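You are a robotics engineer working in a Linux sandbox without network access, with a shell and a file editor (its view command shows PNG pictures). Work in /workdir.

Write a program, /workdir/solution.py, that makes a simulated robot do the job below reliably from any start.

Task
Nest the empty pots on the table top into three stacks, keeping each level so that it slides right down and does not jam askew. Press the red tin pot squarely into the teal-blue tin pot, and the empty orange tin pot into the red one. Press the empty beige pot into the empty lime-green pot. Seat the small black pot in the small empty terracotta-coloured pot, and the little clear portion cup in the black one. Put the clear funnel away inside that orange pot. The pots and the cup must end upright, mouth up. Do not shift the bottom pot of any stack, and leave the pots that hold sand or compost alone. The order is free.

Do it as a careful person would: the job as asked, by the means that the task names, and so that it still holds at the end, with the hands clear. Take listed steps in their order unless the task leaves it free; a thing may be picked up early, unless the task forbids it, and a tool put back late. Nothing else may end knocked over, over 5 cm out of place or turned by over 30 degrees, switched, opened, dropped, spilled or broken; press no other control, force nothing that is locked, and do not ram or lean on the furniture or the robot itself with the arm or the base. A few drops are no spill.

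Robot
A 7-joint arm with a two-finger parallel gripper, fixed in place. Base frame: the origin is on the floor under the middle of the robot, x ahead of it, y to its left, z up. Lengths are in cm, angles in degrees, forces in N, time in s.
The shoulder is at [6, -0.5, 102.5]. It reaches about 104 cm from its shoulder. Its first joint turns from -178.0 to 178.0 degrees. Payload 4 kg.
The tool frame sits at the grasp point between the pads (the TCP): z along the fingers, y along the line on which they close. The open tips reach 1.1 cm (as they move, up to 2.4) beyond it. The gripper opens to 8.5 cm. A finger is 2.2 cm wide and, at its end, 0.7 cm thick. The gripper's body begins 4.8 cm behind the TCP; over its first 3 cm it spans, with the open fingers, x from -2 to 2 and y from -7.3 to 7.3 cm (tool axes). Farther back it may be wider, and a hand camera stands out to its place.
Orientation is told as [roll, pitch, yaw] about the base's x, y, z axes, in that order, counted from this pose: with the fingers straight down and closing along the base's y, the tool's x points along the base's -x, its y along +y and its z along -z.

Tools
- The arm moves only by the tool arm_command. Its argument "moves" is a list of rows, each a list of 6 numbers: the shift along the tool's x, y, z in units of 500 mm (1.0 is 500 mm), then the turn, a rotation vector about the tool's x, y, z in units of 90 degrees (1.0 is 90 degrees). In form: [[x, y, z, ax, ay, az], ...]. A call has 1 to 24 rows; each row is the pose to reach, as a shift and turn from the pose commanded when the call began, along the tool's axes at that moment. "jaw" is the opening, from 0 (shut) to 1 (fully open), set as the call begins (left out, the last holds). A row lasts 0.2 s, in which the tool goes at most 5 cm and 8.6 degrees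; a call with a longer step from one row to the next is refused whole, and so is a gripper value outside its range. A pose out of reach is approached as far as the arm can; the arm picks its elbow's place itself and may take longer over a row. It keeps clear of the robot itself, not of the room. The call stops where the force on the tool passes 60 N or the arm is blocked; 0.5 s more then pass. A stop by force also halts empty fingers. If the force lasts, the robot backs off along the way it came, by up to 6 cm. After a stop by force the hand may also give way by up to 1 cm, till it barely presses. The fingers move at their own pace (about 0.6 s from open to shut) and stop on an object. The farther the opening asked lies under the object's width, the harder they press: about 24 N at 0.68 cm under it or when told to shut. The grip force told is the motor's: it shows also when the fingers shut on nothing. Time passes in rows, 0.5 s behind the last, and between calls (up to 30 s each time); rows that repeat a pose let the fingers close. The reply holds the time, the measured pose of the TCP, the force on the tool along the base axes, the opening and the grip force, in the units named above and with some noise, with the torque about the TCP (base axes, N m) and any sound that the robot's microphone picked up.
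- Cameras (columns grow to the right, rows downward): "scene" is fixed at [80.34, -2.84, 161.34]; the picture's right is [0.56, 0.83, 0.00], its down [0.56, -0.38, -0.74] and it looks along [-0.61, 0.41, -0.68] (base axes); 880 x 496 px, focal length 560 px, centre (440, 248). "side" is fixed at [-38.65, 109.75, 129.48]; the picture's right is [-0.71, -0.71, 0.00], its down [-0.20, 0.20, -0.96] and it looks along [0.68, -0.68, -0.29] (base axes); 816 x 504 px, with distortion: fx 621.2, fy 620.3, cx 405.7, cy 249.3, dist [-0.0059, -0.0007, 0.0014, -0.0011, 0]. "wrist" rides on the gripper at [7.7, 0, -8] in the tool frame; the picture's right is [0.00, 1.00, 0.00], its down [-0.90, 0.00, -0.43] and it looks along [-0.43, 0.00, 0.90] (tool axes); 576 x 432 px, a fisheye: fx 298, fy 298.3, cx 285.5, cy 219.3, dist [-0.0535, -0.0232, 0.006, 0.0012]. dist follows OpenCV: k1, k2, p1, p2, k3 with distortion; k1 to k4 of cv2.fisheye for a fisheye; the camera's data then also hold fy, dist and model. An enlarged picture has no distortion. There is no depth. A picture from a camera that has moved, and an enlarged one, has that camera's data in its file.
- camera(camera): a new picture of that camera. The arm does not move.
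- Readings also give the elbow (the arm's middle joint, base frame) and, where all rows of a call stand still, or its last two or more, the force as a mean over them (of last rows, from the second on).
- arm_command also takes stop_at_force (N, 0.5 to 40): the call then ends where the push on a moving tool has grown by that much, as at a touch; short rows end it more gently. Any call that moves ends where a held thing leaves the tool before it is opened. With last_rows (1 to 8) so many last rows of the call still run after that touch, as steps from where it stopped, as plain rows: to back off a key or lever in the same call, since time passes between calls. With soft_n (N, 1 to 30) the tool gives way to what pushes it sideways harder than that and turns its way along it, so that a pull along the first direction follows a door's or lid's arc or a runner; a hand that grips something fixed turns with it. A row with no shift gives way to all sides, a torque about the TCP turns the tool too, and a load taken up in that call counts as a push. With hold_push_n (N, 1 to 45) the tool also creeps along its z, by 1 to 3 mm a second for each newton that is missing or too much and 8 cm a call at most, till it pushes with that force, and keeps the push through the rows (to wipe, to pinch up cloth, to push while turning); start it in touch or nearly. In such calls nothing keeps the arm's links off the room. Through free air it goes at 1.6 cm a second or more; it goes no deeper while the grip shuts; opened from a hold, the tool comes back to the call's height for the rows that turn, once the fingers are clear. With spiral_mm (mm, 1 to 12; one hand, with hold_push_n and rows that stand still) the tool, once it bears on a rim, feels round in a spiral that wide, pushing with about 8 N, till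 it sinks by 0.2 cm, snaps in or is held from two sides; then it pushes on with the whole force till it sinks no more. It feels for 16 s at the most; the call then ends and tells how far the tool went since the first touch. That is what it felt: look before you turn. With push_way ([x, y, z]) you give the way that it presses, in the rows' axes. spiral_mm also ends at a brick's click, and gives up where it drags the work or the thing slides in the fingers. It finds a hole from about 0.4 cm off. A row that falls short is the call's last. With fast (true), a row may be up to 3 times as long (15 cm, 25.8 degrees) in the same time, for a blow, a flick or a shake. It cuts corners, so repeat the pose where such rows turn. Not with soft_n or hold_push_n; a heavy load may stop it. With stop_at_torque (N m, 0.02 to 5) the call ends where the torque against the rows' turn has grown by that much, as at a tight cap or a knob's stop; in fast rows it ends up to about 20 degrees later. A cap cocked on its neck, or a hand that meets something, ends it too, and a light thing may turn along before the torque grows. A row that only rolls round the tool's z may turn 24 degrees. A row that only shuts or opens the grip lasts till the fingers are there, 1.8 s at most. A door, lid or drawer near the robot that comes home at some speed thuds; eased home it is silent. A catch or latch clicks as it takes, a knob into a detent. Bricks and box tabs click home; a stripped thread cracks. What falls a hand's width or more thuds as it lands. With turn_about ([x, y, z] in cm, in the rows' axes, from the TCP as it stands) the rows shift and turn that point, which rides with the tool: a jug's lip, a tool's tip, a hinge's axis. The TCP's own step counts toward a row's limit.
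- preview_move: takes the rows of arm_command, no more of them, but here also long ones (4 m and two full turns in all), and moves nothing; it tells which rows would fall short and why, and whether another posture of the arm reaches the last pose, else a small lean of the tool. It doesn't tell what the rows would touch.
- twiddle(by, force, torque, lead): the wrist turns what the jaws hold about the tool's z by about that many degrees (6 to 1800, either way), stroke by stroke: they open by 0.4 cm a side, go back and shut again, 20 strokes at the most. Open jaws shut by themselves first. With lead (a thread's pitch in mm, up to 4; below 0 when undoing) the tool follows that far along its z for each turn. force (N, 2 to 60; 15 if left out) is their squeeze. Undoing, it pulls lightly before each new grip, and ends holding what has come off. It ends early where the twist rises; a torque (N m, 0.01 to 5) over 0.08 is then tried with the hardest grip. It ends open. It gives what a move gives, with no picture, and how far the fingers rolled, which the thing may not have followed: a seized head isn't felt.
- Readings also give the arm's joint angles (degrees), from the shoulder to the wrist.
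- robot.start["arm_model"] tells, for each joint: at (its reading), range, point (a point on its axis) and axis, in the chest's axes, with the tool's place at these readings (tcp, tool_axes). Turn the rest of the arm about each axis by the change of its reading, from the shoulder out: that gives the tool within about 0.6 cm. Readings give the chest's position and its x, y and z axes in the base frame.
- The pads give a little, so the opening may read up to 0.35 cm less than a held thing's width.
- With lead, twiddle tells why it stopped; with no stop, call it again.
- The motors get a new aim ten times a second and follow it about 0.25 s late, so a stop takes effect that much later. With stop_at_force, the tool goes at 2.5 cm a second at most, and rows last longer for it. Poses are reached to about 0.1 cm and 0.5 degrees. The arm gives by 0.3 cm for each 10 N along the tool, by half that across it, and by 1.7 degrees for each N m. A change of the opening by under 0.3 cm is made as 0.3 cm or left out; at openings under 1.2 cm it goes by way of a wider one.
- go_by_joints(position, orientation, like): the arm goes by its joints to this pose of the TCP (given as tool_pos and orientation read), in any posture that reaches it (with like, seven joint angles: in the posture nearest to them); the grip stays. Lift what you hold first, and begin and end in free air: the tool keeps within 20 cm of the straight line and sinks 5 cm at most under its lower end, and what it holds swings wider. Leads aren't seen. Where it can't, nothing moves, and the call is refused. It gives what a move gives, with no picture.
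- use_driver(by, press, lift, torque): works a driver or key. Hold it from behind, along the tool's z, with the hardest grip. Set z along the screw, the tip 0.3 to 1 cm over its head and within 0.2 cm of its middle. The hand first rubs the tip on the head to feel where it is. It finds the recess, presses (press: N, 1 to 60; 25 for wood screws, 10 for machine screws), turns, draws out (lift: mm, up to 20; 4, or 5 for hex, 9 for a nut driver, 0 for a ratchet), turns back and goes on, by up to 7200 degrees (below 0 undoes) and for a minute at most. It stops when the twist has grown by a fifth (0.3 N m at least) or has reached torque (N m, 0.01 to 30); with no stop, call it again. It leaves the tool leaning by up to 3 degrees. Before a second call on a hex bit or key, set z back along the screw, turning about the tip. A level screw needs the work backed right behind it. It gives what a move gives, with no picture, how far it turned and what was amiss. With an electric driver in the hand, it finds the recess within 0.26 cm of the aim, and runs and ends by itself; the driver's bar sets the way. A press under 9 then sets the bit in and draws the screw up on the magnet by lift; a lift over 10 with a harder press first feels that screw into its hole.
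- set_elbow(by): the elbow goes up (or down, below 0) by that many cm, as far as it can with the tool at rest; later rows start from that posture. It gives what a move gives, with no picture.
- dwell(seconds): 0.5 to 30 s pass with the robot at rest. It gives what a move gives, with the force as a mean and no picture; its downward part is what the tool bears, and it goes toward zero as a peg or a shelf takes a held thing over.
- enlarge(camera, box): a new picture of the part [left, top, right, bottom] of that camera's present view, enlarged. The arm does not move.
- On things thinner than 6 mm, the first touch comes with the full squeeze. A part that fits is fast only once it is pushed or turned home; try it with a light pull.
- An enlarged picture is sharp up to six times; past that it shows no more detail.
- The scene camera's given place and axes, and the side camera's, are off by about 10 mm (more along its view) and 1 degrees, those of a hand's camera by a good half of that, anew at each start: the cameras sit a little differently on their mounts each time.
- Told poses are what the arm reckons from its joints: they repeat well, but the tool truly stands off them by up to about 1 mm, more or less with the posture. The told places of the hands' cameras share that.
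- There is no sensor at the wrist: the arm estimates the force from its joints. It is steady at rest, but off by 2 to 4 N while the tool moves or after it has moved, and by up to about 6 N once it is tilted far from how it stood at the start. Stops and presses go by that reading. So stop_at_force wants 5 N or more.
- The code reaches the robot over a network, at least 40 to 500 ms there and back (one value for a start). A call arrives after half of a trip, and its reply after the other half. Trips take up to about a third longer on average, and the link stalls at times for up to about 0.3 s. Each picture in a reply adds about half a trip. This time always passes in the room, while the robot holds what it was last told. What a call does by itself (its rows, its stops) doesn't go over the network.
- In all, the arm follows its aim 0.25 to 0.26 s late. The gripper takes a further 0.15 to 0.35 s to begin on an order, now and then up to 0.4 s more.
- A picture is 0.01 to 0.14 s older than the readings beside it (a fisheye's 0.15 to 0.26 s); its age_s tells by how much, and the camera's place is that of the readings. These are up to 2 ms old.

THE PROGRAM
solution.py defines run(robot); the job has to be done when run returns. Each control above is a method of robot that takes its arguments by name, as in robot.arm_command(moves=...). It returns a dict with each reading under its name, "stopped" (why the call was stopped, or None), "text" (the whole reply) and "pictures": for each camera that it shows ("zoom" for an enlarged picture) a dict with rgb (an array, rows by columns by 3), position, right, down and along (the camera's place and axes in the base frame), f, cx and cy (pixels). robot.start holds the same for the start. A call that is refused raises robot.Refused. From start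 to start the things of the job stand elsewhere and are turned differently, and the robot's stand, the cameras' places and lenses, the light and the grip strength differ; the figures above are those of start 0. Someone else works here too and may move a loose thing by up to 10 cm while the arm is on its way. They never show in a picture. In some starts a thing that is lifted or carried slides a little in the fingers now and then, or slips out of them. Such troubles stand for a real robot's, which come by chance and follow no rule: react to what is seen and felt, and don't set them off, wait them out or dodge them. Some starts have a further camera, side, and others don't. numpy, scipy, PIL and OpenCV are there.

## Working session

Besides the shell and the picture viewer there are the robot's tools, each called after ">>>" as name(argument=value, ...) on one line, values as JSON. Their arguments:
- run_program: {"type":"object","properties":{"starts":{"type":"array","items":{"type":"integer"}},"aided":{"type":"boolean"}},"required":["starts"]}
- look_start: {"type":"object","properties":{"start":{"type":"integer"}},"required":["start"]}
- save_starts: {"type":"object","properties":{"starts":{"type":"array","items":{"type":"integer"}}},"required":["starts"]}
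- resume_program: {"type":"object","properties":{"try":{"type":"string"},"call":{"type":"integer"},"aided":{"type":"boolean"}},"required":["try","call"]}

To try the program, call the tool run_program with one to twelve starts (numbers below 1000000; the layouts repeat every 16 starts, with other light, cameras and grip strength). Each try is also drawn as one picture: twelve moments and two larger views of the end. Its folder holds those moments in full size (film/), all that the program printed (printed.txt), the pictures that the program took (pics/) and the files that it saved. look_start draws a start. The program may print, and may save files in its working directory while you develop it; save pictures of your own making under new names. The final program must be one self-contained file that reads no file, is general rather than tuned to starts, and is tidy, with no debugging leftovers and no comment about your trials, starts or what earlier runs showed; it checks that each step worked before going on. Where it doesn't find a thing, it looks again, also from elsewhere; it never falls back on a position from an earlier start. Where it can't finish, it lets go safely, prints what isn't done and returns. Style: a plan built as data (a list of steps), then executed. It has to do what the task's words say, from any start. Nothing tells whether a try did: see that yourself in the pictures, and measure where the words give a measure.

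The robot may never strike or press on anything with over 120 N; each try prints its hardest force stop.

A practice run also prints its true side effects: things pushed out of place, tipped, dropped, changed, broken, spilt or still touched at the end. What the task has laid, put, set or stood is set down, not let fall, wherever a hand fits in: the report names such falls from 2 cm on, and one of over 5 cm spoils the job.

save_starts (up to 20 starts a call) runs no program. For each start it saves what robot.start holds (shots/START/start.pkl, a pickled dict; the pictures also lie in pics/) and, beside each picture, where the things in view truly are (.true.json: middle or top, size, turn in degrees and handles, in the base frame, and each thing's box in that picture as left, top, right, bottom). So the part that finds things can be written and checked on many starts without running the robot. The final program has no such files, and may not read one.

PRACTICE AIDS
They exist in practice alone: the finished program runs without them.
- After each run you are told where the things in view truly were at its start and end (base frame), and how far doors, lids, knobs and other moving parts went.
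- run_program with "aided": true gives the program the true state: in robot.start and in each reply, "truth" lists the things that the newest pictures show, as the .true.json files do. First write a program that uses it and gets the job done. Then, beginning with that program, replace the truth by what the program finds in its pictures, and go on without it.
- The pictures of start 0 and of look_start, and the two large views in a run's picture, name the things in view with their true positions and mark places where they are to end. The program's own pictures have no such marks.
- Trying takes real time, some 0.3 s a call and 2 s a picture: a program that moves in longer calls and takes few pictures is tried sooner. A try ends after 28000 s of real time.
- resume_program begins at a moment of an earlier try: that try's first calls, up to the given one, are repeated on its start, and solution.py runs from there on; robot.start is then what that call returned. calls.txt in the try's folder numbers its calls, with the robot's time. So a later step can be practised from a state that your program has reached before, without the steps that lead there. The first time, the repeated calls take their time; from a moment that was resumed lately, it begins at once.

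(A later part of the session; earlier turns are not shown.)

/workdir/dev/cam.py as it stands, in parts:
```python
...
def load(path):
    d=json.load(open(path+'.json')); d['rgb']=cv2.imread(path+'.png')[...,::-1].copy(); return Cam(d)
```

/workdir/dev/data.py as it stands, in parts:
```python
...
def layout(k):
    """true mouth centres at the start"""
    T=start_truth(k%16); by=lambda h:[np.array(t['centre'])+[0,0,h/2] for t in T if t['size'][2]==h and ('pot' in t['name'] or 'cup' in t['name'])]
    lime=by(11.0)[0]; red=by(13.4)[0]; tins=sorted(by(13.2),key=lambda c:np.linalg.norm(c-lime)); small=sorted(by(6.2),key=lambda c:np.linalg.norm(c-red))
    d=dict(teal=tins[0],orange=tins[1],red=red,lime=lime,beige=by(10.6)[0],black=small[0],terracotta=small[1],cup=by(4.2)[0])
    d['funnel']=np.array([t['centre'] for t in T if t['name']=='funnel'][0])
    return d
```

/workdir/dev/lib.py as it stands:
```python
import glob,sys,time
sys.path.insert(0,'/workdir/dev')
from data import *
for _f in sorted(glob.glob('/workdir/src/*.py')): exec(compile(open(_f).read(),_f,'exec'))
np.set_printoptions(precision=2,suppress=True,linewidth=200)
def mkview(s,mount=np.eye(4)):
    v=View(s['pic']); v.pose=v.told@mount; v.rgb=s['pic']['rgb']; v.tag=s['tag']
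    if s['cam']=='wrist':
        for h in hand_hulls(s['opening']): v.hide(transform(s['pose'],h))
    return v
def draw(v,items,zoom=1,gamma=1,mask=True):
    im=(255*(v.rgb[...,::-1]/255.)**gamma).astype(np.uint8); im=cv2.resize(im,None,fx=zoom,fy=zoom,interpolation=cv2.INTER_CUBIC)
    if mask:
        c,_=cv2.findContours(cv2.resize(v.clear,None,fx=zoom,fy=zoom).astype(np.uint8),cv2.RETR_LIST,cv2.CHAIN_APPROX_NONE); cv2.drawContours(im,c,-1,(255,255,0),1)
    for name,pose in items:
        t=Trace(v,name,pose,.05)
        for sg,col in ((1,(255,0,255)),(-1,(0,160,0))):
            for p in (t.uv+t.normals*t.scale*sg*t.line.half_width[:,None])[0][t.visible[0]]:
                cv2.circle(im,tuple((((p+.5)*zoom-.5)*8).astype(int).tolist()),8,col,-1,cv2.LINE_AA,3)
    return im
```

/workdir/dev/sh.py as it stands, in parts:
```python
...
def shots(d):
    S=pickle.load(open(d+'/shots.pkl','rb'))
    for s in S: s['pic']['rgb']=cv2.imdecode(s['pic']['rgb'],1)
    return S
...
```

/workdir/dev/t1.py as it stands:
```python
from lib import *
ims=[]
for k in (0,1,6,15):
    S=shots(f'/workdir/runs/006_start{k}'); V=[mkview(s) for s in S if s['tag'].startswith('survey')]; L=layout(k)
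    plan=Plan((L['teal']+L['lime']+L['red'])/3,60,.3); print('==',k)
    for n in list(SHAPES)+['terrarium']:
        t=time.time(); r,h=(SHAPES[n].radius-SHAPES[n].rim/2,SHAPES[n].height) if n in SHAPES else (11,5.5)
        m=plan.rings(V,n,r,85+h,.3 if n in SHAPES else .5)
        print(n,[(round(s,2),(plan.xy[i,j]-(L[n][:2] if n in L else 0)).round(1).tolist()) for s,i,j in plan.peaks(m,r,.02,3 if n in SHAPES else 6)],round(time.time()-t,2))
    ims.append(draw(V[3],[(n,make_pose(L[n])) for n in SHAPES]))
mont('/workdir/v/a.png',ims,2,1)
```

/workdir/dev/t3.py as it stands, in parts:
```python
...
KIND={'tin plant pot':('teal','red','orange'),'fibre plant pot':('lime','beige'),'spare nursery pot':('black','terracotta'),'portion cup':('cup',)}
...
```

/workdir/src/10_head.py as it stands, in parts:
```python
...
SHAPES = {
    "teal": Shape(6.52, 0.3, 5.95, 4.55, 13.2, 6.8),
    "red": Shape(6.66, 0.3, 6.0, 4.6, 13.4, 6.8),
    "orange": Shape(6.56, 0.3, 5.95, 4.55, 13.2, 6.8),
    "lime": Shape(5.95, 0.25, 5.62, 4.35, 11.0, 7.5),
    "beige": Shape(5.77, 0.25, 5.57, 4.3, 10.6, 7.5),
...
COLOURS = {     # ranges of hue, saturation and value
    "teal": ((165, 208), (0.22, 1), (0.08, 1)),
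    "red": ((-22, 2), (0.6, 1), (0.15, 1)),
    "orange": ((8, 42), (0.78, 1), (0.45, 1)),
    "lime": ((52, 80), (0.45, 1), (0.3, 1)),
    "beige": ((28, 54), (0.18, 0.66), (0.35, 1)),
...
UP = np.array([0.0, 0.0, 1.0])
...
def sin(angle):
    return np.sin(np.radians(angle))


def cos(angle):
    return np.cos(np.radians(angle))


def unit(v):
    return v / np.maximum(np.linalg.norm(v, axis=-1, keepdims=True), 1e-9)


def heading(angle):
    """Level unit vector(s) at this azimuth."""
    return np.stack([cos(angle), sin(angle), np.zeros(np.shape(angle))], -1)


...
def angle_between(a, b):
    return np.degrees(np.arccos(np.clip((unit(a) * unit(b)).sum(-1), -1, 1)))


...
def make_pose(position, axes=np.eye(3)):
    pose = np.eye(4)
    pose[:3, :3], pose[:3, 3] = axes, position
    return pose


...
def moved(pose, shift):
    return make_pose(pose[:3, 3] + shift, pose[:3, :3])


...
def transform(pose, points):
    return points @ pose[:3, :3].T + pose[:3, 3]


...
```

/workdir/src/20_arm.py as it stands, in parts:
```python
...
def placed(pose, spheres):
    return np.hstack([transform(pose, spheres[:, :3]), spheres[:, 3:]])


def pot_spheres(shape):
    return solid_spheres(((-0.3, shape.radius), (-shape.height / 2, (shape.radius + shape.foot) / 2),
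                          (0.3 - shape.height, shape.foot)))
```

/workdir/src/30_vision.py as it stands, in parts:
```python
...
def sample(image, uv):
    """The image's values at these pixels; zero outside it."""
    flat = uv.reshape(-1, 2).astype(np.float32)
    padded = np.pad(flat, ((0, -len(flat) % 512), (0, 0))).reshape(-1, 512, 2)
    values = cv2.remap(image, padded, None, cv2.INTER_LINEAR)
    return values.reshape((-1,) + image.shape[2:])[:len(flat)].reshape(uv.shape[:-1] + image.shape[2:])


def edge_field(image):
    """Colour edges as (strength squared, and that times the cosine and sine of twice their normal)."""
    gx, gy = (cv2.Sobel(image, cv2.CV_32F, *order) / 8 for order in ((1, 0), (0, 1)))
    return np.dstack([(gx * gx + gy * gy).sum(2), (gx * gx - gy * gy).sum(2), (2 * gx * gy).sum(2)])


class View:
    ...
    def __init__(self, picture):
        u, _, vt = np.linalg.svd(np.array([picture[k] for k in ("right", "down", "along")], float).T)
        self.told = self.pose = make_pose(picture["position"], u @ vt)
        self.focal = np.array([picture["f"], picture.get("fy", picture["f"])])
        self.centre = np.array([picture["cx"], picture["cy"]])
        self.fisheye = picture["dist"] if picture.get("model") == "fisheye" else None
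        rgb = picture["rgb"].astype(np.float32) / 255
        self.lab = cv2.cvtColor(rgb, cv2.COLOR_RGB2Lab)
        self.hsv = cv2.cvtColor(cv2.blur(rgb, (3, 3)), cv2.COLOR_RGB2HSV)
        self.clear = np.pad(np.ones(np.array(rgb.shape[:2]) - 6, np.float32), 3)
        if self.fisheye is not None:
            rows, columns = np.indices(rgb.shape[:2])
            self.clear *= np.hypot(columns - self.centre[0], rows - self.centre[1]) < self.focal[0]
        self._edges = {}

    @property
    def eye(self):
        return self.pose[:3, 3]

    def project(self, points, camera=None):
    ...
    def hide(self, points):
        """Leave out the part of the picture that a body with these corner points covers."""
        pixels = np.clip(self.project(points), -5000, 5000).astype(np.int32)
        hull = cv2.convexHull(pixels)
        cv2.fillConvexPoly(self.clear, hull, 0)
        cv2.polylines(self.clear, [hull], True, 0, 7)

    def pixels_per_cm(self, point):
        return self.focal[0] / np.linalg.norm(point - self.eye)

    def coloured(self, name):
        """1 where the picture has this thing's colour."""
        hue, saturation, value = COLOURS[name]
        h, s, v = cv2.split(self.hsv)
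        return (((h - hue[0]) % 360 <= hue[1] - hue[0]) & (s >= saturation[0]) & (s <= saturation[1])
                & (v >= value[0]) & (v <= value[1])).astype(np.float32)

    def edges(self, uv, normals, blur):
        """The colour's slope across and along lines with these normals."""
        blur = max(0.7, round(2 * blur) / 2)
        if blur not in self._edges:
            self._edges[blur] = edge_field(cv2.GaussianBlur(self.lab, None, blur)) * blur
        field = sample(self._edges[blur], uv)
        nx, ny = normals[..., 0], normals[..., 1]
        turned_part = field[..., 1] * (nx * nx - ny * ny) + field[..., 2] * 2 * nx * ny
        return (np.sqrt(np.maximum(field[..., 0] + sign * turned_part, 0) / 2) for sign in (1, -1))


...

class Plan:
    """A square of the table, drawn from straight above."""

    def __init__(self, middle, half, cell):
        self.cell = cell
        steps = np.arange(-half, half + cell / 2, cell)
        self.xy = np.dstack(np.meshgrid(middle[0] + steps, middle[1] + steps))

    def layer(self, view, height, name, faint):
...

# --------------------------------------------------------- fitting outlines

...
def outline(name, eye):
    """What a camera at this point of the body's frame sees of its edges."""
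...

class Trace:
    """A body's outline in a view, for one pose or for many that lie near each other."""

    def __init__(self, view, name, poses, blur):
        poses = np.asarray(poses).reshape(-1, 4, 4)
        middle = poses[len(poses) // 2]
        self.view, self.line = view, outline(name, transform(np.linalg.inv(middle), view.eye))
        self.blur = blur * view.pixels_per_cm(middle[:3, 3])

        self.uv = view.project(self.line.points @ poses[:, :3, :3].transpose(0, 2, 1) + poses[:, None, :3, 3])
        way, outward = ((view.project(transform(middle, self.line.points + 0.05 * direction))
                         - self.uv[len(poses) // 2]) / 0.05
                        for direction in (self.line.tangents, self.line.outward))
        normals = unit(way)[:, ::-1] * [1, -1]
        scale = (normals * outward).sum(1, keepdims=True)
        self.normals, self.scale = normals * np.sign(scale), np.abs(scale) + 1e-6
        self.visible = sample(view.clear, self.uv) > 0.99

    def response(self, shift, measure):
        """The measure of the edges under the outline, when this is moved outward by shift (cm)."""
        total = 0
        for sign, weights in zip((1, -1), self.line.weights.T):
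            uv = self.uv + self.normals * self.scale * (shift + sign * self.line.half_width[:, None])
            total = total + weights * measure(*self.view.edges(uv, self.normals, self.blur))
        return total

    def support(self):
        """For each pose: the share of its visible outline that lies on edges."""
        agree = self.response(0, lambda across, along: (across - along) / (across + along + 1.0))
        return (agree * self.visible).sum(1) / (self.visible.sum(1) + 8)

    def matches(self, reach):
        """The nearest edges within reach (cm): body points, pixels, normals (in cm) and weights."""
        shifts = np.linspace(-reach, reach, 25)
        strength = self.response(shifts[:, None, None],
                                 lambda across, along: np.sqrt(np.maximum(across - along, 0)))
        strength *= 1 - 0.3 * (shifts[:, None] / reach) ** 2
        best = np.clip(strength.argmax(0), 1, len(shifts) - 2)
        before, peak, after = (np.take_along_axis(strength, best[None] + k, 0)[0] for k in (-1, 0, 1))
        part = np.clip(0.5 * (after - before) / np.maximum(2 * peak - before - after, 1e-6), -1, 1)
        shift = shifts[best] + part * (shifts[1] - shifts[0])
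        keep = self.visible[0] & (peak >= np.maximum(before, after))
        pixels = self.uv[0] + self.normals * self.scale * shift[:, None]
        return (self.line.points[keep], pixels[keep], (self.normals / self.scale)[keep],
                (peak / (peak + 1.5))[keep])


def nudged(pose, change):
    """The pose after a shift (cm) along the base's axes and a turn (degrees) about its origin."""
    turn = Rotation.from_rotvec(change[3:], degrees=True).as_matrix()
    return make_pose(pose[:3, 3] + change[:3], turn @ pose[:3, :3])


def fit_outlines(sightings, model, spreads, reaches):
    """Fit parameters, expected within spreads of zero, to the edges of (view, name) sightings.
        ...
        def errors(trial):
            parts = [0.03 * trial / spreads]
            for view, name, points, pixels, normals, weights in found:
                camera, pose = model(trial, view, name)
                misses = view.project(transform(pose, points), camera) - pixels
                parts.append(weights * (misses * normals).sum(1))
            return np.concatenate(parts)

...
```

```bash
cd /workdir; python - <<'E'
s=open('src/30_vision.py').read()

s=s.replace('''        self._edges = {}

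    @property''','''        self._edges, self._colours = {}, {}

    @property''')
a=s.index("    def coloured(self, name):"); b=s.index("    def edges(self")
s=s[:a]+'''    def coloured(self, name):
        """1 where the picture has this thing's colour."""
        if name not in self._colours:
            hue, saturation, value = COLOURS[name]
            h, s, v = cv2.split(self.hsv)
            self._colours[name] = (((h - hue[0]) % 360 <= hue[1] - hue[0])
                                   & (saturation[0] <= s) & (s <= saturation[1])
                                   & (value[0] <= v) & (v <= value[1])).astype(np.float32)
        return self._colours[name]

'''+s[b:]

a=s.index("class Plan:"); b=s.index("# --------------------------------------------------------- fitting outlines")
s=s[:a]+'''class Chart:
    """A square of the table, drawn from straight above."""

    def __init__(self, middle, half, cell):
        self.cell = cell
        steps = np.arange(-half, half + cell / 2, cell)
        self.xy = np.dstack(np.meshgrid(middle[0] + steps, middle[1] + steps))

    def _cast(self, view, height):
        """For the cells at this height: their pixels, how well they are seen, and their colours."""
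        points = np.dstack([self.xy, np.full(self.xy.shape[:2], height)])
        uv = view.project(points).astype(np.float32)
        rays = view.eye - points
        steep = np.maximum(rays[..., 2], 0) ** 2 / (rays ** 2).sum(2)
        seen = cv2.erode(cv2.remap(view.clear, uv, None, cv2.INTER_NEAREST), None) * steep
        blur = max(0.6, 0.35 * self.cell * view.focal[0] / max(view.eye[2] - height, 5))
        lab = cv2.remap(cv2.GaussianBlur(view.lab, None, blur), uv, None, cv2.INTER_LINEAR)
        return uv, seen.astype(np.float32), lab

    def _smooth(self, image, width):
        return cv2.GaussianBlur(image, None, width / self.cell)

    def rings(self, views, name, radius, height, spread=0.3):
        """For each cell, from 0 to 1: how much it looks like the middle of this thing's rim."""
        total = 0
        for view in views:
            uv, seen, lab = self._cast(view, height)
            field = edge_field(lab)
            colour = cv2.remap(view.coloured(name), uv, None, cv2.INTER_LINEAR)
            layers = np.dstack([np.ones_like(seen), field[..., 1:] / (field[..., :1] + 4), colour])
            total = total + layers * seen[..., None]
        seen, way_cos, way_sin, colour = cv2.split(total)
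        reach = math.ceil((radius + 2 * spread) / self.cell)
        y, x = np.mgrid[-reach:reach + 1, -reach:reach + 1] * self.cell
        r, angle = np.hypot(x, y), 2 * np.arctan2(y, x)
        ring, disc = np.exp(-0.5 * ((r - radius) / spread) ** 2), r < 0.85 * radius

        def mean(image, kernel, signs=1):
            return cv2.filter2D(image, -1, kernel * signs / kernel.sum(), borderType=cv2.BORDER_CONSTANT)

        edge = mean(way_cos, ring, np.cos(angle)) + mean(way_sin, ring, np.sin(angle))
        filled = mean(colour, disc) / (mean(seen, disc) + 0.05)
        return np.maximum(edge, 0) / (mean(seen, ring) + 0.15) * filled

    def bluish(self, views, height):
        """How much bluer each cell is than the pale table around it, as clear plastic is."""
        total = weight = 0
        for view in views:
            _, seen, lab = self._cast(view, height)
            light, a, b = cv2.split(lab)
            seen *= cv2.erode(((light > 35) & (abs(a) < 10) & (abs(b - 7) < 18)).astype(np.uint8), None)
            around = self._smooth(b * seen, 3) / (self._smooth(seen, 3) + 1e-3)
            total, weight = total + np.clip(around - b, -4, 4) * seen, weight + seen
        return self._smooth(total, 0.9) / (self._smooth(weight, 0.9) + 0.1 * len(views))

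    def free_space(self, views, height):
        """For each cell: its distance from all that hides the bare table at this height."""
        votes = 0
        for view in views:
            _, seen, lab = self._cast(view, height)
            pale = (seen > 0.3) & (lab[..., 0] > 45) & (np.hypot(lab[..., 1], lab[..., 2]) < 30)
            if pale.any():
                votes = votes + pale * (np.linalg.norm(lab[..., 1:] - np.median(lab[pale, 1:], 0), axis=2) < 11)
        bare = cv2.medianBlur((votes + np.zeros(self.xy.shape[:2]) >= 2).astype(np.uint8), 5)
        return cv2.distanceTransform(np.pad(bare[1:-1, 1:-1], 1), cv2.DIST_L2, 5) * self.cell

    def read(self, image, points):
        return sample(image, (points[..., :2] - self.xy[0, 0]) / self.cell)

    def peaks(self, scores, apart, least, count):
        """The best cells as (score, xy), this far apart."""
        scores, found = scores.copy(), []
        while len(found) < count and scores.max() > least:
            row, column = np.unravel_index(scores.argmax(), scores.shape)
            found.append((scores[row, column], self.xy[row, column]))
            cv2.circle(scores, (int(column), int(row)), int(apart / self.cell), 0, -1)
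        return found


'''+s[b:]

a=s.index("class Trace:"); b=s.index("def nudged(")
s=s[:a]+'''class Trace:
    """A body's outline in a view, for one pose or for many that lie near each other."""

    def __init__(self, view, name, poses, blur):
        poses = np.asarray(poses).reshape(-1, 4, 4)
        middle = poses[len(poses) // 2]
        self.view, self.name = view, name
        self.line = line = outline(name, transform(np.linalg.inv(middle), view.eye))
        self.blur = blur * view.pixels_per_cm(middle[:3, 3])
        self.uv = view.project(line.points @ poses[:, :3, :3].transpose(0, 2, 1) + poses[:, None, :3, 3])
        way, outward = ((view.project(transform(middle, line.points + 0.05 * direction))
                         - self.uv[len(poses) // 2]) / 0.05 for direction in (line.tangents, line.outward))
        normals = unit(way)[:, ::-1] * [1, -1]
        scale = (normals * outward).sum(1, keepdims=True)
        self.normals, self.scale = normals * np.sign(scale), np.abs(scale) + 1e-6
        self.visible = sample(view.clear, self.uv) > 0.99

    def _pixels(self, shift):
        return self.uv + self.normals * self.scale * shift

    def _response(self, shift, measure):
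        """A measure of the edges under the outline, when this is moved outward by shift (cm)."""
        total = 0
        for sign, weights in zip((1, -1), self.line.weights.T):
            uv = self._pixels(shift + sign * self.line.half_width[:, None])
            total = total + weights * measure(*self.view.edges(uv, self.normals, self.blur))
        inside = sample(self.view.coloured(self.name), self._pixels(shift - 0.25))
        return total * (0.3 + 0.7 * inside)

    def agreement(self):
        """For each pose: how many visible points lie on an edge with the right colour inside."""
        agree = self._response(0, lambda across, along: (across - along) / (across + along + 1.0))
        return (agree * self.visible).sum(1)

    def matches(self, reach):
        """The best edges within reach (cm): body points, pixels, normals (in cm) and weights."""
        shifts = np.linspace(-reach, reach, 25)
        strength = self._response(shifts[:, None, None],
                                  lambda across, along: np.sqrt(np.maximum(across - along, 0)))
        strength *= 1 - 0.3 * (shifts[:, None] / reach) ** 2
        best = np.clip(strength.argmax(0), 1, len(shifts) - 2)
        before, peak, after = (np.take_along_axis(strength, best[None] + k, 0)[0] for k in (-1, 0, 1))
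        part = np.clip(0.5 * (after - before) / np.maximum(2 * peak - before - after, 1e-6), -1, 1)
        pixels = self._pixels((shifts[best] + part * (shifts[1] - shifts[0]))[:, None])[0]
        keep = self.visible[0] & (peak >= np.maximum(before, after))
        return (self.line.points[keep], pixels[keep], (self.normals / self.scale)[keep],
                (peak / (peak + 1.5))[keep])


def support(views, name, poses, blur=0.05):
    """For each pose: the share of its visible outline that the views bear out."""
    traces = [Trace(view, name, poses, blur) for view in views]
    return sum(t.agreement() for t in traces) / (sum(t.visible.sum(1) for t in traces) + 8)


def best_shift(views, name, pose, half, step):
    """The best level shift of this pose on a grid, as (support, pose)."""
    steps = np.arange(-half, half + step / 2, step)
    poses = np.array([moved(pose, (x, y, 0)) for x in steps for y in steps])
    scores = support(views, name, poses, step / 3)
    return scores.max(), poses[scores.argmax()]


'''+s[b:]
s=s.replace("parts = [0.03 * trial / spreads]","parts = [0.06 * trial / spreads]")
s+='''

def refined(views, name, pose, freedom, reach):
    """The pose fitted to the views, as (support, pose); freedom is the spread of each nudge."""
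    free = np.flatnonzero(freedom)

    def model(values, view=views[0], _=name):
        return view.pose, nudged(pose, values @ np.eye(6)[free])

    reaches = [r for r in (1.3, 0.8, 0.5, 0.3, 0.2) if r <= reach]
    values = fit_outlines([(view, name) for view in views], model, np.array(freedom)[free], reaches)
    fitted = model(values)[1]
    return support(views, name, fitted)[0], fitted
'''
open('src/30_vision.py','w').write(s)
E
cd dev; sed -i 's/Plan(/Chart(/' t1.py t5.py; cat > t7.py <<'E'
# single close views: pots on the table, held pots, targets, seated pots
from t3 import *
M=pickle.load(open('/workdir/v/mounts.pkl','rb'))
PAIR=dict(red='teal',orange='red',beige='lime',black='terracotta',cup='black'); HT={n:s.height for n,s in SHAPES.items()}
def tr(s,n,near):
    c=[t for t in s['truth'] if t['name'] in KIND and t['size'][2]==HT[n]]
    if not c: return None,None
    t=min(c,key=lambda t:np.linalg.norm(np.array(t['centre'])+UP*HT[n]/2-near)); return np.array(t['centre']),t['tilt']
rng=np.random.default_rng(0)
for k in (0,1,6,15):
    S=shots(f'/workdir/runs/006_start{k}'); L=layout(k)
    for s in S:
        kind,_,n=s['tag'].partition('_')
        if n not in PAIR: continue
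        v=mkview(s,M[k]); c,tilt=tr(s,n,s['pose'][:3,3]); mouth=c+UP*HT[n]/2; o=''
        if kind in('hover','straddle'):
            t=time.time(); _,p=best_shift([v],n,make_pose(mouth+[*rng.uniform(-.6,.6,2),0]),1,.2); sc,p=refined([v],n,p,(1,1,.1,0,0,0),.3)
            false=max(refined([v],n,best_shift([v],n,make_pose(mouth+d*heading(a)),1,.2)[1],(1,1,.1,0,0,0),.3)[0] for a in range(0,360,60) for d in (3.5,6))
            o=f'{sc:.2f} false {false:.2f} err {p[:3,3]-mouth} vis {Trace(v,n,p,.1).visible.mean():.2f}'
        elif kind in('held','over','left','in'):
            p0=nudged(make_pose(mouth),np.r_[rng.uniform(-.2,.2,2),.6,rng.uniform(-3,3,2),0])
            sc,p=refined([v],n,p0,(.5,.5,1,4,4,0),1.3); o=f'{sc:.2f} centre err {transform(p,-UP*HT[n]/2)-c} tilt {angle_between(p[:3,2],UP):.1f}/{tilt} vis {Trace(v,n,p,.1).visible.mean():.2f}'
            if kind=='over':
                v.hide(placed(p,pot_spheres(SHAPES[n]))[:,:3]); m=PAIR[n]; c2,_=tr(s,m,mouth-UP*(HT[n]+1.5)); m2=c2+UP*HT[m]/2
                _,p=best_shift([v],m,make_pose(m2+[.4,-.3,0]),1,.2); sc,p=refined([v],m,p,(1,1,.1,0,0,0),.3); o+=f'   target {sc:.2f} {p[:3,3]-m2} vis {Trace(v,m,p,.1).visible.mean():.2f}'
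        if o: print(k,f"{s['tag']:16s}",o)
E
time python t7.py | sort -k2,2 -s
```

```text
0 held_beige       0.39 centre err [-0.02 -0.14  0.18] tilt 2.5/2 vis 0.54
1 held_beige       0.57 centre err [ 0.11 -0.21  0.11] tilt 2.0/1 vis 0.54
6 held_beige       0.58 centre err [ 0.03 -0.07  0.01] tilt 1.1/1 vis 0.53
15 held_beige       0.50 centre err [-0.14 -0.24  0.19] tilt 1.8/1 vis 0.51
0 held_black       0.60 centre err [-0.03 -0.06  0.06] tilt 0.8/1 vis 0.47
1 held_black       0.45 centre err [ 0.04 -0.16  0.14] tilt 0.8/2 vis 0.46
6 held_black       0.49 centre err [ 0.04 -0.01 -0.06] tilt 1.1/2 vis 0.46
15 held_black       0.45 centre err [-0.18 -0.16  0.2 ] tilt 0.5/2 vis 0.43
0 held_cup         0.45 centre err [ 0.07 -0.06  0.01] tilt 1.2/2 vis 0.42
1 held_cup         0.57 centre err [-0.06 -0.01  0.01] tilt 0.7/1 vis 0.40
6 held_cup         0.57 centre err [ 0.04 -0.13 -0.17] tilt 1.9/1 vis 0.38
15 held_cup         0.55 centre err [0.02 0.23 0.49] tilt 2.4/0 vis 0.38
0 held_orange      0.61 centre err [0.22 0.04 0.12] tilt 1.8/1 vis 0.51
1 held_orange      0.56 centre err [0.11 0.02 0.06] tilt 0.8/1 vis 0.53
6 held_orange      0.62 centre err [0.16 0.04 0.12] tilt 0.8/1 vis 0.53
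15 held_orange      0.63 centre err [-0.04  0.09 -0.01] tilt 0.9/1 vis 0.54
0 held_red         0.61 centre err [ 0.01  0.14 -0.09] tilt 2.1/1 vis 0.51
1 held_red         0.66 centre err [-0.12  0.13 -0.01] tilt 0.2/1 vis 0.53
6 held_red         0.58 centre err [ 0.15 -0.05  0.03] tilt 1.4/1 vis 0.51
15 held_red         0.64 centre err [ 0.07 -0.1   0.17] tilt 1.7/2 vis 0.53
0 hover_beige      0.47 false 0.12 err [-0.02  0.07  0.11] vis 0.83
1 hover_beige      0.58 false 0.19 err [ 0.07 -0.08  0.07] vis 0.76
6 hover_beige      0.61 false 0.21 err [ 0.14 -0.08  0.2 ] vis 0.76
15 hover_beige      0.51 false 0.16 err [ 0.01 -0.12  0.1 ] vis 0.75
0 hover_black      0.65 false 0.11 err [ 0.   -0.    0.06] vis 0.81
1 hover_black      0.59 false 0.12 err [ 0.09 -0.06  0.05] vis 0.82
6 hover_black      0.59 false 0.10 err [-0.05  0.01  0.04] vis 0.82
15 hover_black      0.55 false 0.09 err [-0.12  0.02  0.07] vis 0.81
0 hover_cup        0.48 false 0.16 err [-0.02  0.03  0.02] vis 0.40
0 hover_cup        0.37 false 0.20 err [ 0.05 -0.01  0.  ] vis 0.76
1 hover_cup        0.53 false 0.14 err [-0.03 -0.03  0.  ] vis 0.76
6 hover_cup        0.53 false 0.12 err [ 0.02 -0.01  0.08] vis 0.76
15 hover_cup        0.51 false 0.17 err [-0.12 -0.04  0.02] vis 0.76
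0 hover_orange     0.54 false 0.14 err [ 0.19 -0.01  0.16] vis 0.78
1 hover_orange     0.66 false 0.14 err [ 0.22 -0.    0.2 ] vis 0.76
6 hover_orange     0.63 false 0.14 err [0.23 0.07 0.23] vis 0.76
15 hover_orange     0.57 false 0.11 err [0.11 0.12 0.26] vis 0.75
0 hover_red        0.69 false 0.14 err [ 0.   -0.03  0.07] vis 0.76
1 hover_red        0.53 false 0.17 err [0.1  0.03 0.07] vis 0.50
1 hover_red        0.68 false 0.11 err [ 0.03 -0.01  0.13] vis 0.76
6 hover_red        0.63 false 0.12 err [0.11 0.07 0.1 ] vis 0.75
15 hover_red        0.65 false 0.10 err [ 0.02 -0.06  0.15] vis 0.75
0 in_beige         0.55 centre err [-0.05 -0.01  0.12] tilt 1.9/2 vis 0.54
1 in_beige         0.43 centre err [-1.29  1.82 -1.6 ] tilt 24.5/1 vis 0.62
6 in_beige         0.26 centre err [0.7  4.71 0.75] tilt 46.6/2 vis 0.83
15 in_beige         0.33 centre err [-0.11 -0.01  0.05] tilt 1.7/1 vis 0.50
0 in_black         0.46 centre err [ 0.26  0.29 -0.19] tilt 11.6/2 vis 0.49
1 in_black         0.49 centre err [-0.14  0.01  0.01] tilt 3.4/2 vis 0.44
6 in_black         0.35 centre err [ 0.87  0.68 -0.55] tilt 24.3/2 vis 0.54
15 in_black         0.48 centre err [-0.29  0.05  0.16] tilt 4.2/2 vis 0.44
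0 in_cup           0.46 centre err [ 0.32 -0.29  0.58] tilt 4.4/2 vis 0.46
1 in_cup           0.36 centre err [-0.2   0.35  0.23] tilt 4.4/0 vis 0.40
6 in_cup           0.53 centre err [-0.18  0.27  0.33] tilt 3.1/0 vis 0.39
15 in_cup           0.61 centre err [-0.02 -0.13 -0.07] tilt 0.7/0 vis 0.38
0 in_orange        0.38 centre err [-0.11 -0.79  0.53] tilt 5.1/2 vis 0.50
1 in_orange        0.45 centre err [1.13 0.39 0.43] tilt 3.7/1 vis 0.51
6 in_orange        0.51 centre err [-0.22  0.28 -0.23] tilt 4.6/1 vis 0.57
15 in_orange        0.45 centre err [-0.64  0.55 -0.64] tilt 9.6/1 vis 0.60
0 in_red           0.40 centre err [ 0.73 -0.28 -0.08] tilt 4.5/1 vis 0.51
1 in_red           0.61 centre err [-0.15  0.25 -0.12] tilt 0.7/0 vis 0.54
6 in_red           0.57 centre err [ 0.19 -0.01  0.11] tilt 1.7/1 vis 0.50
15 in_red           0.60 centre err [ 0.11 -0.21  0.27] tilt 1.6/1 vis 0.53
0 left_beige       0.52 centre err [ 0.32  0.04 -0.33] tilt 8.9/1 vis 0.83
1 left_beige       0.46 centre err [-0.31  0.09 -0.34] tilt 7.5/0 vis 0.76
6 left_beige       0.49 centre err [-0.12 -0.41  0.23] tilt 4.9/0 vis 0.72
15 left_beige       0.44 centre err [ 0.03 -0.19  0.25] tilt 1.2/0 vis 0.71
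0 left_black       0.63 centre err [-0.06 -0.01 -0.08] tilt 4.5/1 vis 0.82
1 left_black       0.55 centre err [-0.12  0.27 -0.12] tilt 8.3/0 vis 0.83
6 left_black       0.58 centre err [-0.14  0.21 -0.2 ] tilt 8.8/0 vis 0.82
15 left_black       0.55 centre err [ 0.05  0.08 -0.05] tilt 9.0/0 vis 0.76
0 left_cup         0.42 centre err [0.46 0.19 0.43] tilt 11.0/1 vis 0.44
1 left_cup         0.57 centre err [-0.13  0.06  0.49] tilt 4.7/0 vis 0.71
6 left_cup         0.59 centre err [ 0.02 -0.08  0.  ] tilt 1.2/1 vis 0.46
15 left_cup         0.64 centre err [-0.01 -0.    0.12] tilt 5.5/0 vis 0.71
0 left_orange      0.51 centre err [0.05 0.07 0.13] tilt 1.4/1 vis 0.74
1 left_orange      0.67 centre err [ 0.17 -0.02  0.14] tilt 0.3/0 vis 0.74
6 left_orange      0.67 centre err [0.1  0.08 0.18] tilt 1.6/1 vis 0.74
15 left_orange      0.53 centre err [-0.28  0.26 -0.09] tilt 6.3/0 vis 0.74
0 left_red         0.66 centre err [-0.06  0.01  0.06] tilt 0.9/0 vis 0.74
1 left_red         0.67 centre err [-0.04 -0.03  0.14] tilt 0.3/0 vis 0.74
6 left_red         0.65 centre err [0.01 0.06 0.08] tilt 1.0/1 vis 0.72
15 left_red         0.64 centre err [ 0.05 -0.01  0.16] tilt 0.4/0 vis 0.74
0 over_beige       0.53 centre err [-0.23 -0.06  0.2 ] tilt 2.0/1 vis 0.54   target 0.56 [ 0.16 -0.12 -0.02] vis 0.51
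1 over_beige       0.45 centre err [ 0.2  -0.11  0.13] tilt 3.0/1 vis 0.54   target 0.51 [ 0.09 -0.04 -0.  ] vis 0.51
6 over_beige       0.47 centre err [ 0.48 -0.3   0.52] tilt 4.5/1 vis 0.51   target 0.52 [-0.05 -0.09  0.01] vis 0.49
15 over_beige       0.29 centre err [-0.05 -0.12  0.18] tilt 2.4/1 vis 0.50   target 0.52 [-0.09  0.04 -0.  ] vis 0.51
0 over_black       0.57 centre err [ 0.07 -0.05  0.01] tilt 2.8/2 vis 0.47   target 0.59 [-0.03  0.04  0.  ] vis 0.39
1 over_black       0.45 centre err [ 0.04 -0.21  0.15] tilt 3.3/2 vis 0.44   target 0.63 [ 0.01 -0.01  0.02] vis 0.56
6 over_black       0.46 centre err [-0.34  0.16 -0.29] tilt 5.1/2 vis 0.46   target 0.62 [-0.04  0.03 -0.  ] vis 0.54
15 over_black       0.49 centre err [-0.16  0.15 -0.12] tilt 2.0/1 vis 0.44   target 0.63 [-0.09  0.03  0.02] vis 0.50
0 over_cup         0.33 centre err [0.32 0.25 0.55] tilt 9.7/2 vis 0.44   target 0.57 [ 0.07 -0.05  0.  ] vis 0.47
1 over_cup         0.46 centre err [-0.05  0.05  0.12] tilt 0.7/0 vis 0.38   target 0.42 [-0.13  0.2   0.01] vis 0.60
6 over_cup         0.48 centre err [-0.03  0.03  0.12] tilt 0.8/1 vis 0.39   target 0.51 [-0.13  0.3   0.  ] vis 0.58
15 over_cup         0.54 centre err [-0.09  0.17  0.11] tilt 1.5/1 vis 0.39   target 0.47 [-0.01  0.39 -0.  ] vis 0.61
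0 over_orange      0.45 centre err [0.22 0.   0.16] tilt 2.0/2 vis 0.51   target 0.49 [ 0.07 -0.03  0.  ] vis 0.50
1 over_orange      0.61 centre err [ 0.34 -0.06  0.18] tilt 1.5/1 vis 0.51   target 0.50 [ 0.19 -0.04  0.17] vis 0.51
6 over_orange      0.61 centre err [0.16 0.02 0.2 ] tilt 1.2/1 vis 0.54   target 0.44 [0.11 0.01 0.02] vis 0.51
15 over_orange      0.60 centre err [0.14 0.06 0.16] tilt 0.9/1 vis 0.56   target 0.61 [0.06 0.09 0.18] vis 0.53
0 over_red         0.60 centre err [-0.04 -0.05 -0.05] tilt 1.0/1 vis 0.51   target 0.57 [0.09 0.03 0.3 ] vis 0.50
1 over_red         0.63 centre err [-0.08  0.02  0.04] tilt 0.5/1 vis 0.53   target 0.55 [-0.03 -0.02  0.04] vis 0.50
6 over_red         0.57 centre err [ 0.01 -0.05  0.02] tilt 1.1/1 vis 0.51   target 0.43 [0.12 0.06 0.2 ] vis 0.53
15 over_red         0.60 centre err [ 0.11 -0.23  0.23] tilt 1.6/1 vis 0.53   target 0.54 [ 0.17 -0.03  0.38] vis 0.49
0 straddle_beige   0.39 false 0.14 err [-0.01  0.04  0.05] vis 0.69
1 straddle_beige   0.58 false 0.14 err [ 0.03 -0.08  0.  ] vis 0.71
6 straddle_beige   0.59 false 0.15 err [ 0.09 -0.05  0.05] vis 0.69
15 straddle_beige   0.56 false 0.13 err [-0.03 -0.13  0.06] vis 0.69
0 straddle_black   0.59 false 0.07 err [0.03 0.01 0.01] vis 0.67
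1 straddle_black   0.48 false 0.14 err [ 0.06 -0.04 -0.  ] vis 0.65
6 straddle_black   0.49 false 0.10 err [-0.09  0.05 -0.06] vis 0.65
15 straddle_black   0.46 false 0.12 err [-0.11  0.01  0.05] vis 0.65
0 straddle_cup     0.42 false 0.17 err [ 0.11 -0.    0.03] vis 0.71
1 straddle_cup     0.60 false 0.19 err [-0.05 -0.06  0.03] vis 0.62
6 straddle_cup     0.58 false 0.16 err [-0.01 -0.02  0.06] vis 0.64
15 straddle_cup     0.55 false 0.14 err [-0.14  0.01  0.06] vis 0.58
0 straddle_orange  0.60 false 0.17 err [ 0.18 -0.04  0.07] vis 0.69
1 straddle_orange  0.61 false 0.15 err [ 0.21 -0.04  0.1 ] vis 0.71
6 straddle_orange  0.59 false 0.19 err [0.19 0.09 0.14] vis 0.71
15 straddle_orange  0.63 false 0.16 err [0.09 0.07 0.17] vis 0.71
0 straddle_red     0.63 false 0.15 err [-0.07 -0.04  0.01] vis 0.71
1 straddle_red     0.62 false 0.18 err [-0.   -0.    0.06] vis 0.71
6 straddle_red     0.61 false 0.20 err [0.1  0.03 0.05] vis 0.69
15 straddle_red     0.64 false 0.14 err [ 0.   -0.08  0.09] vis 0.69
real	0m24.246s
user	0m24.212s
sys	0m0.496s
```

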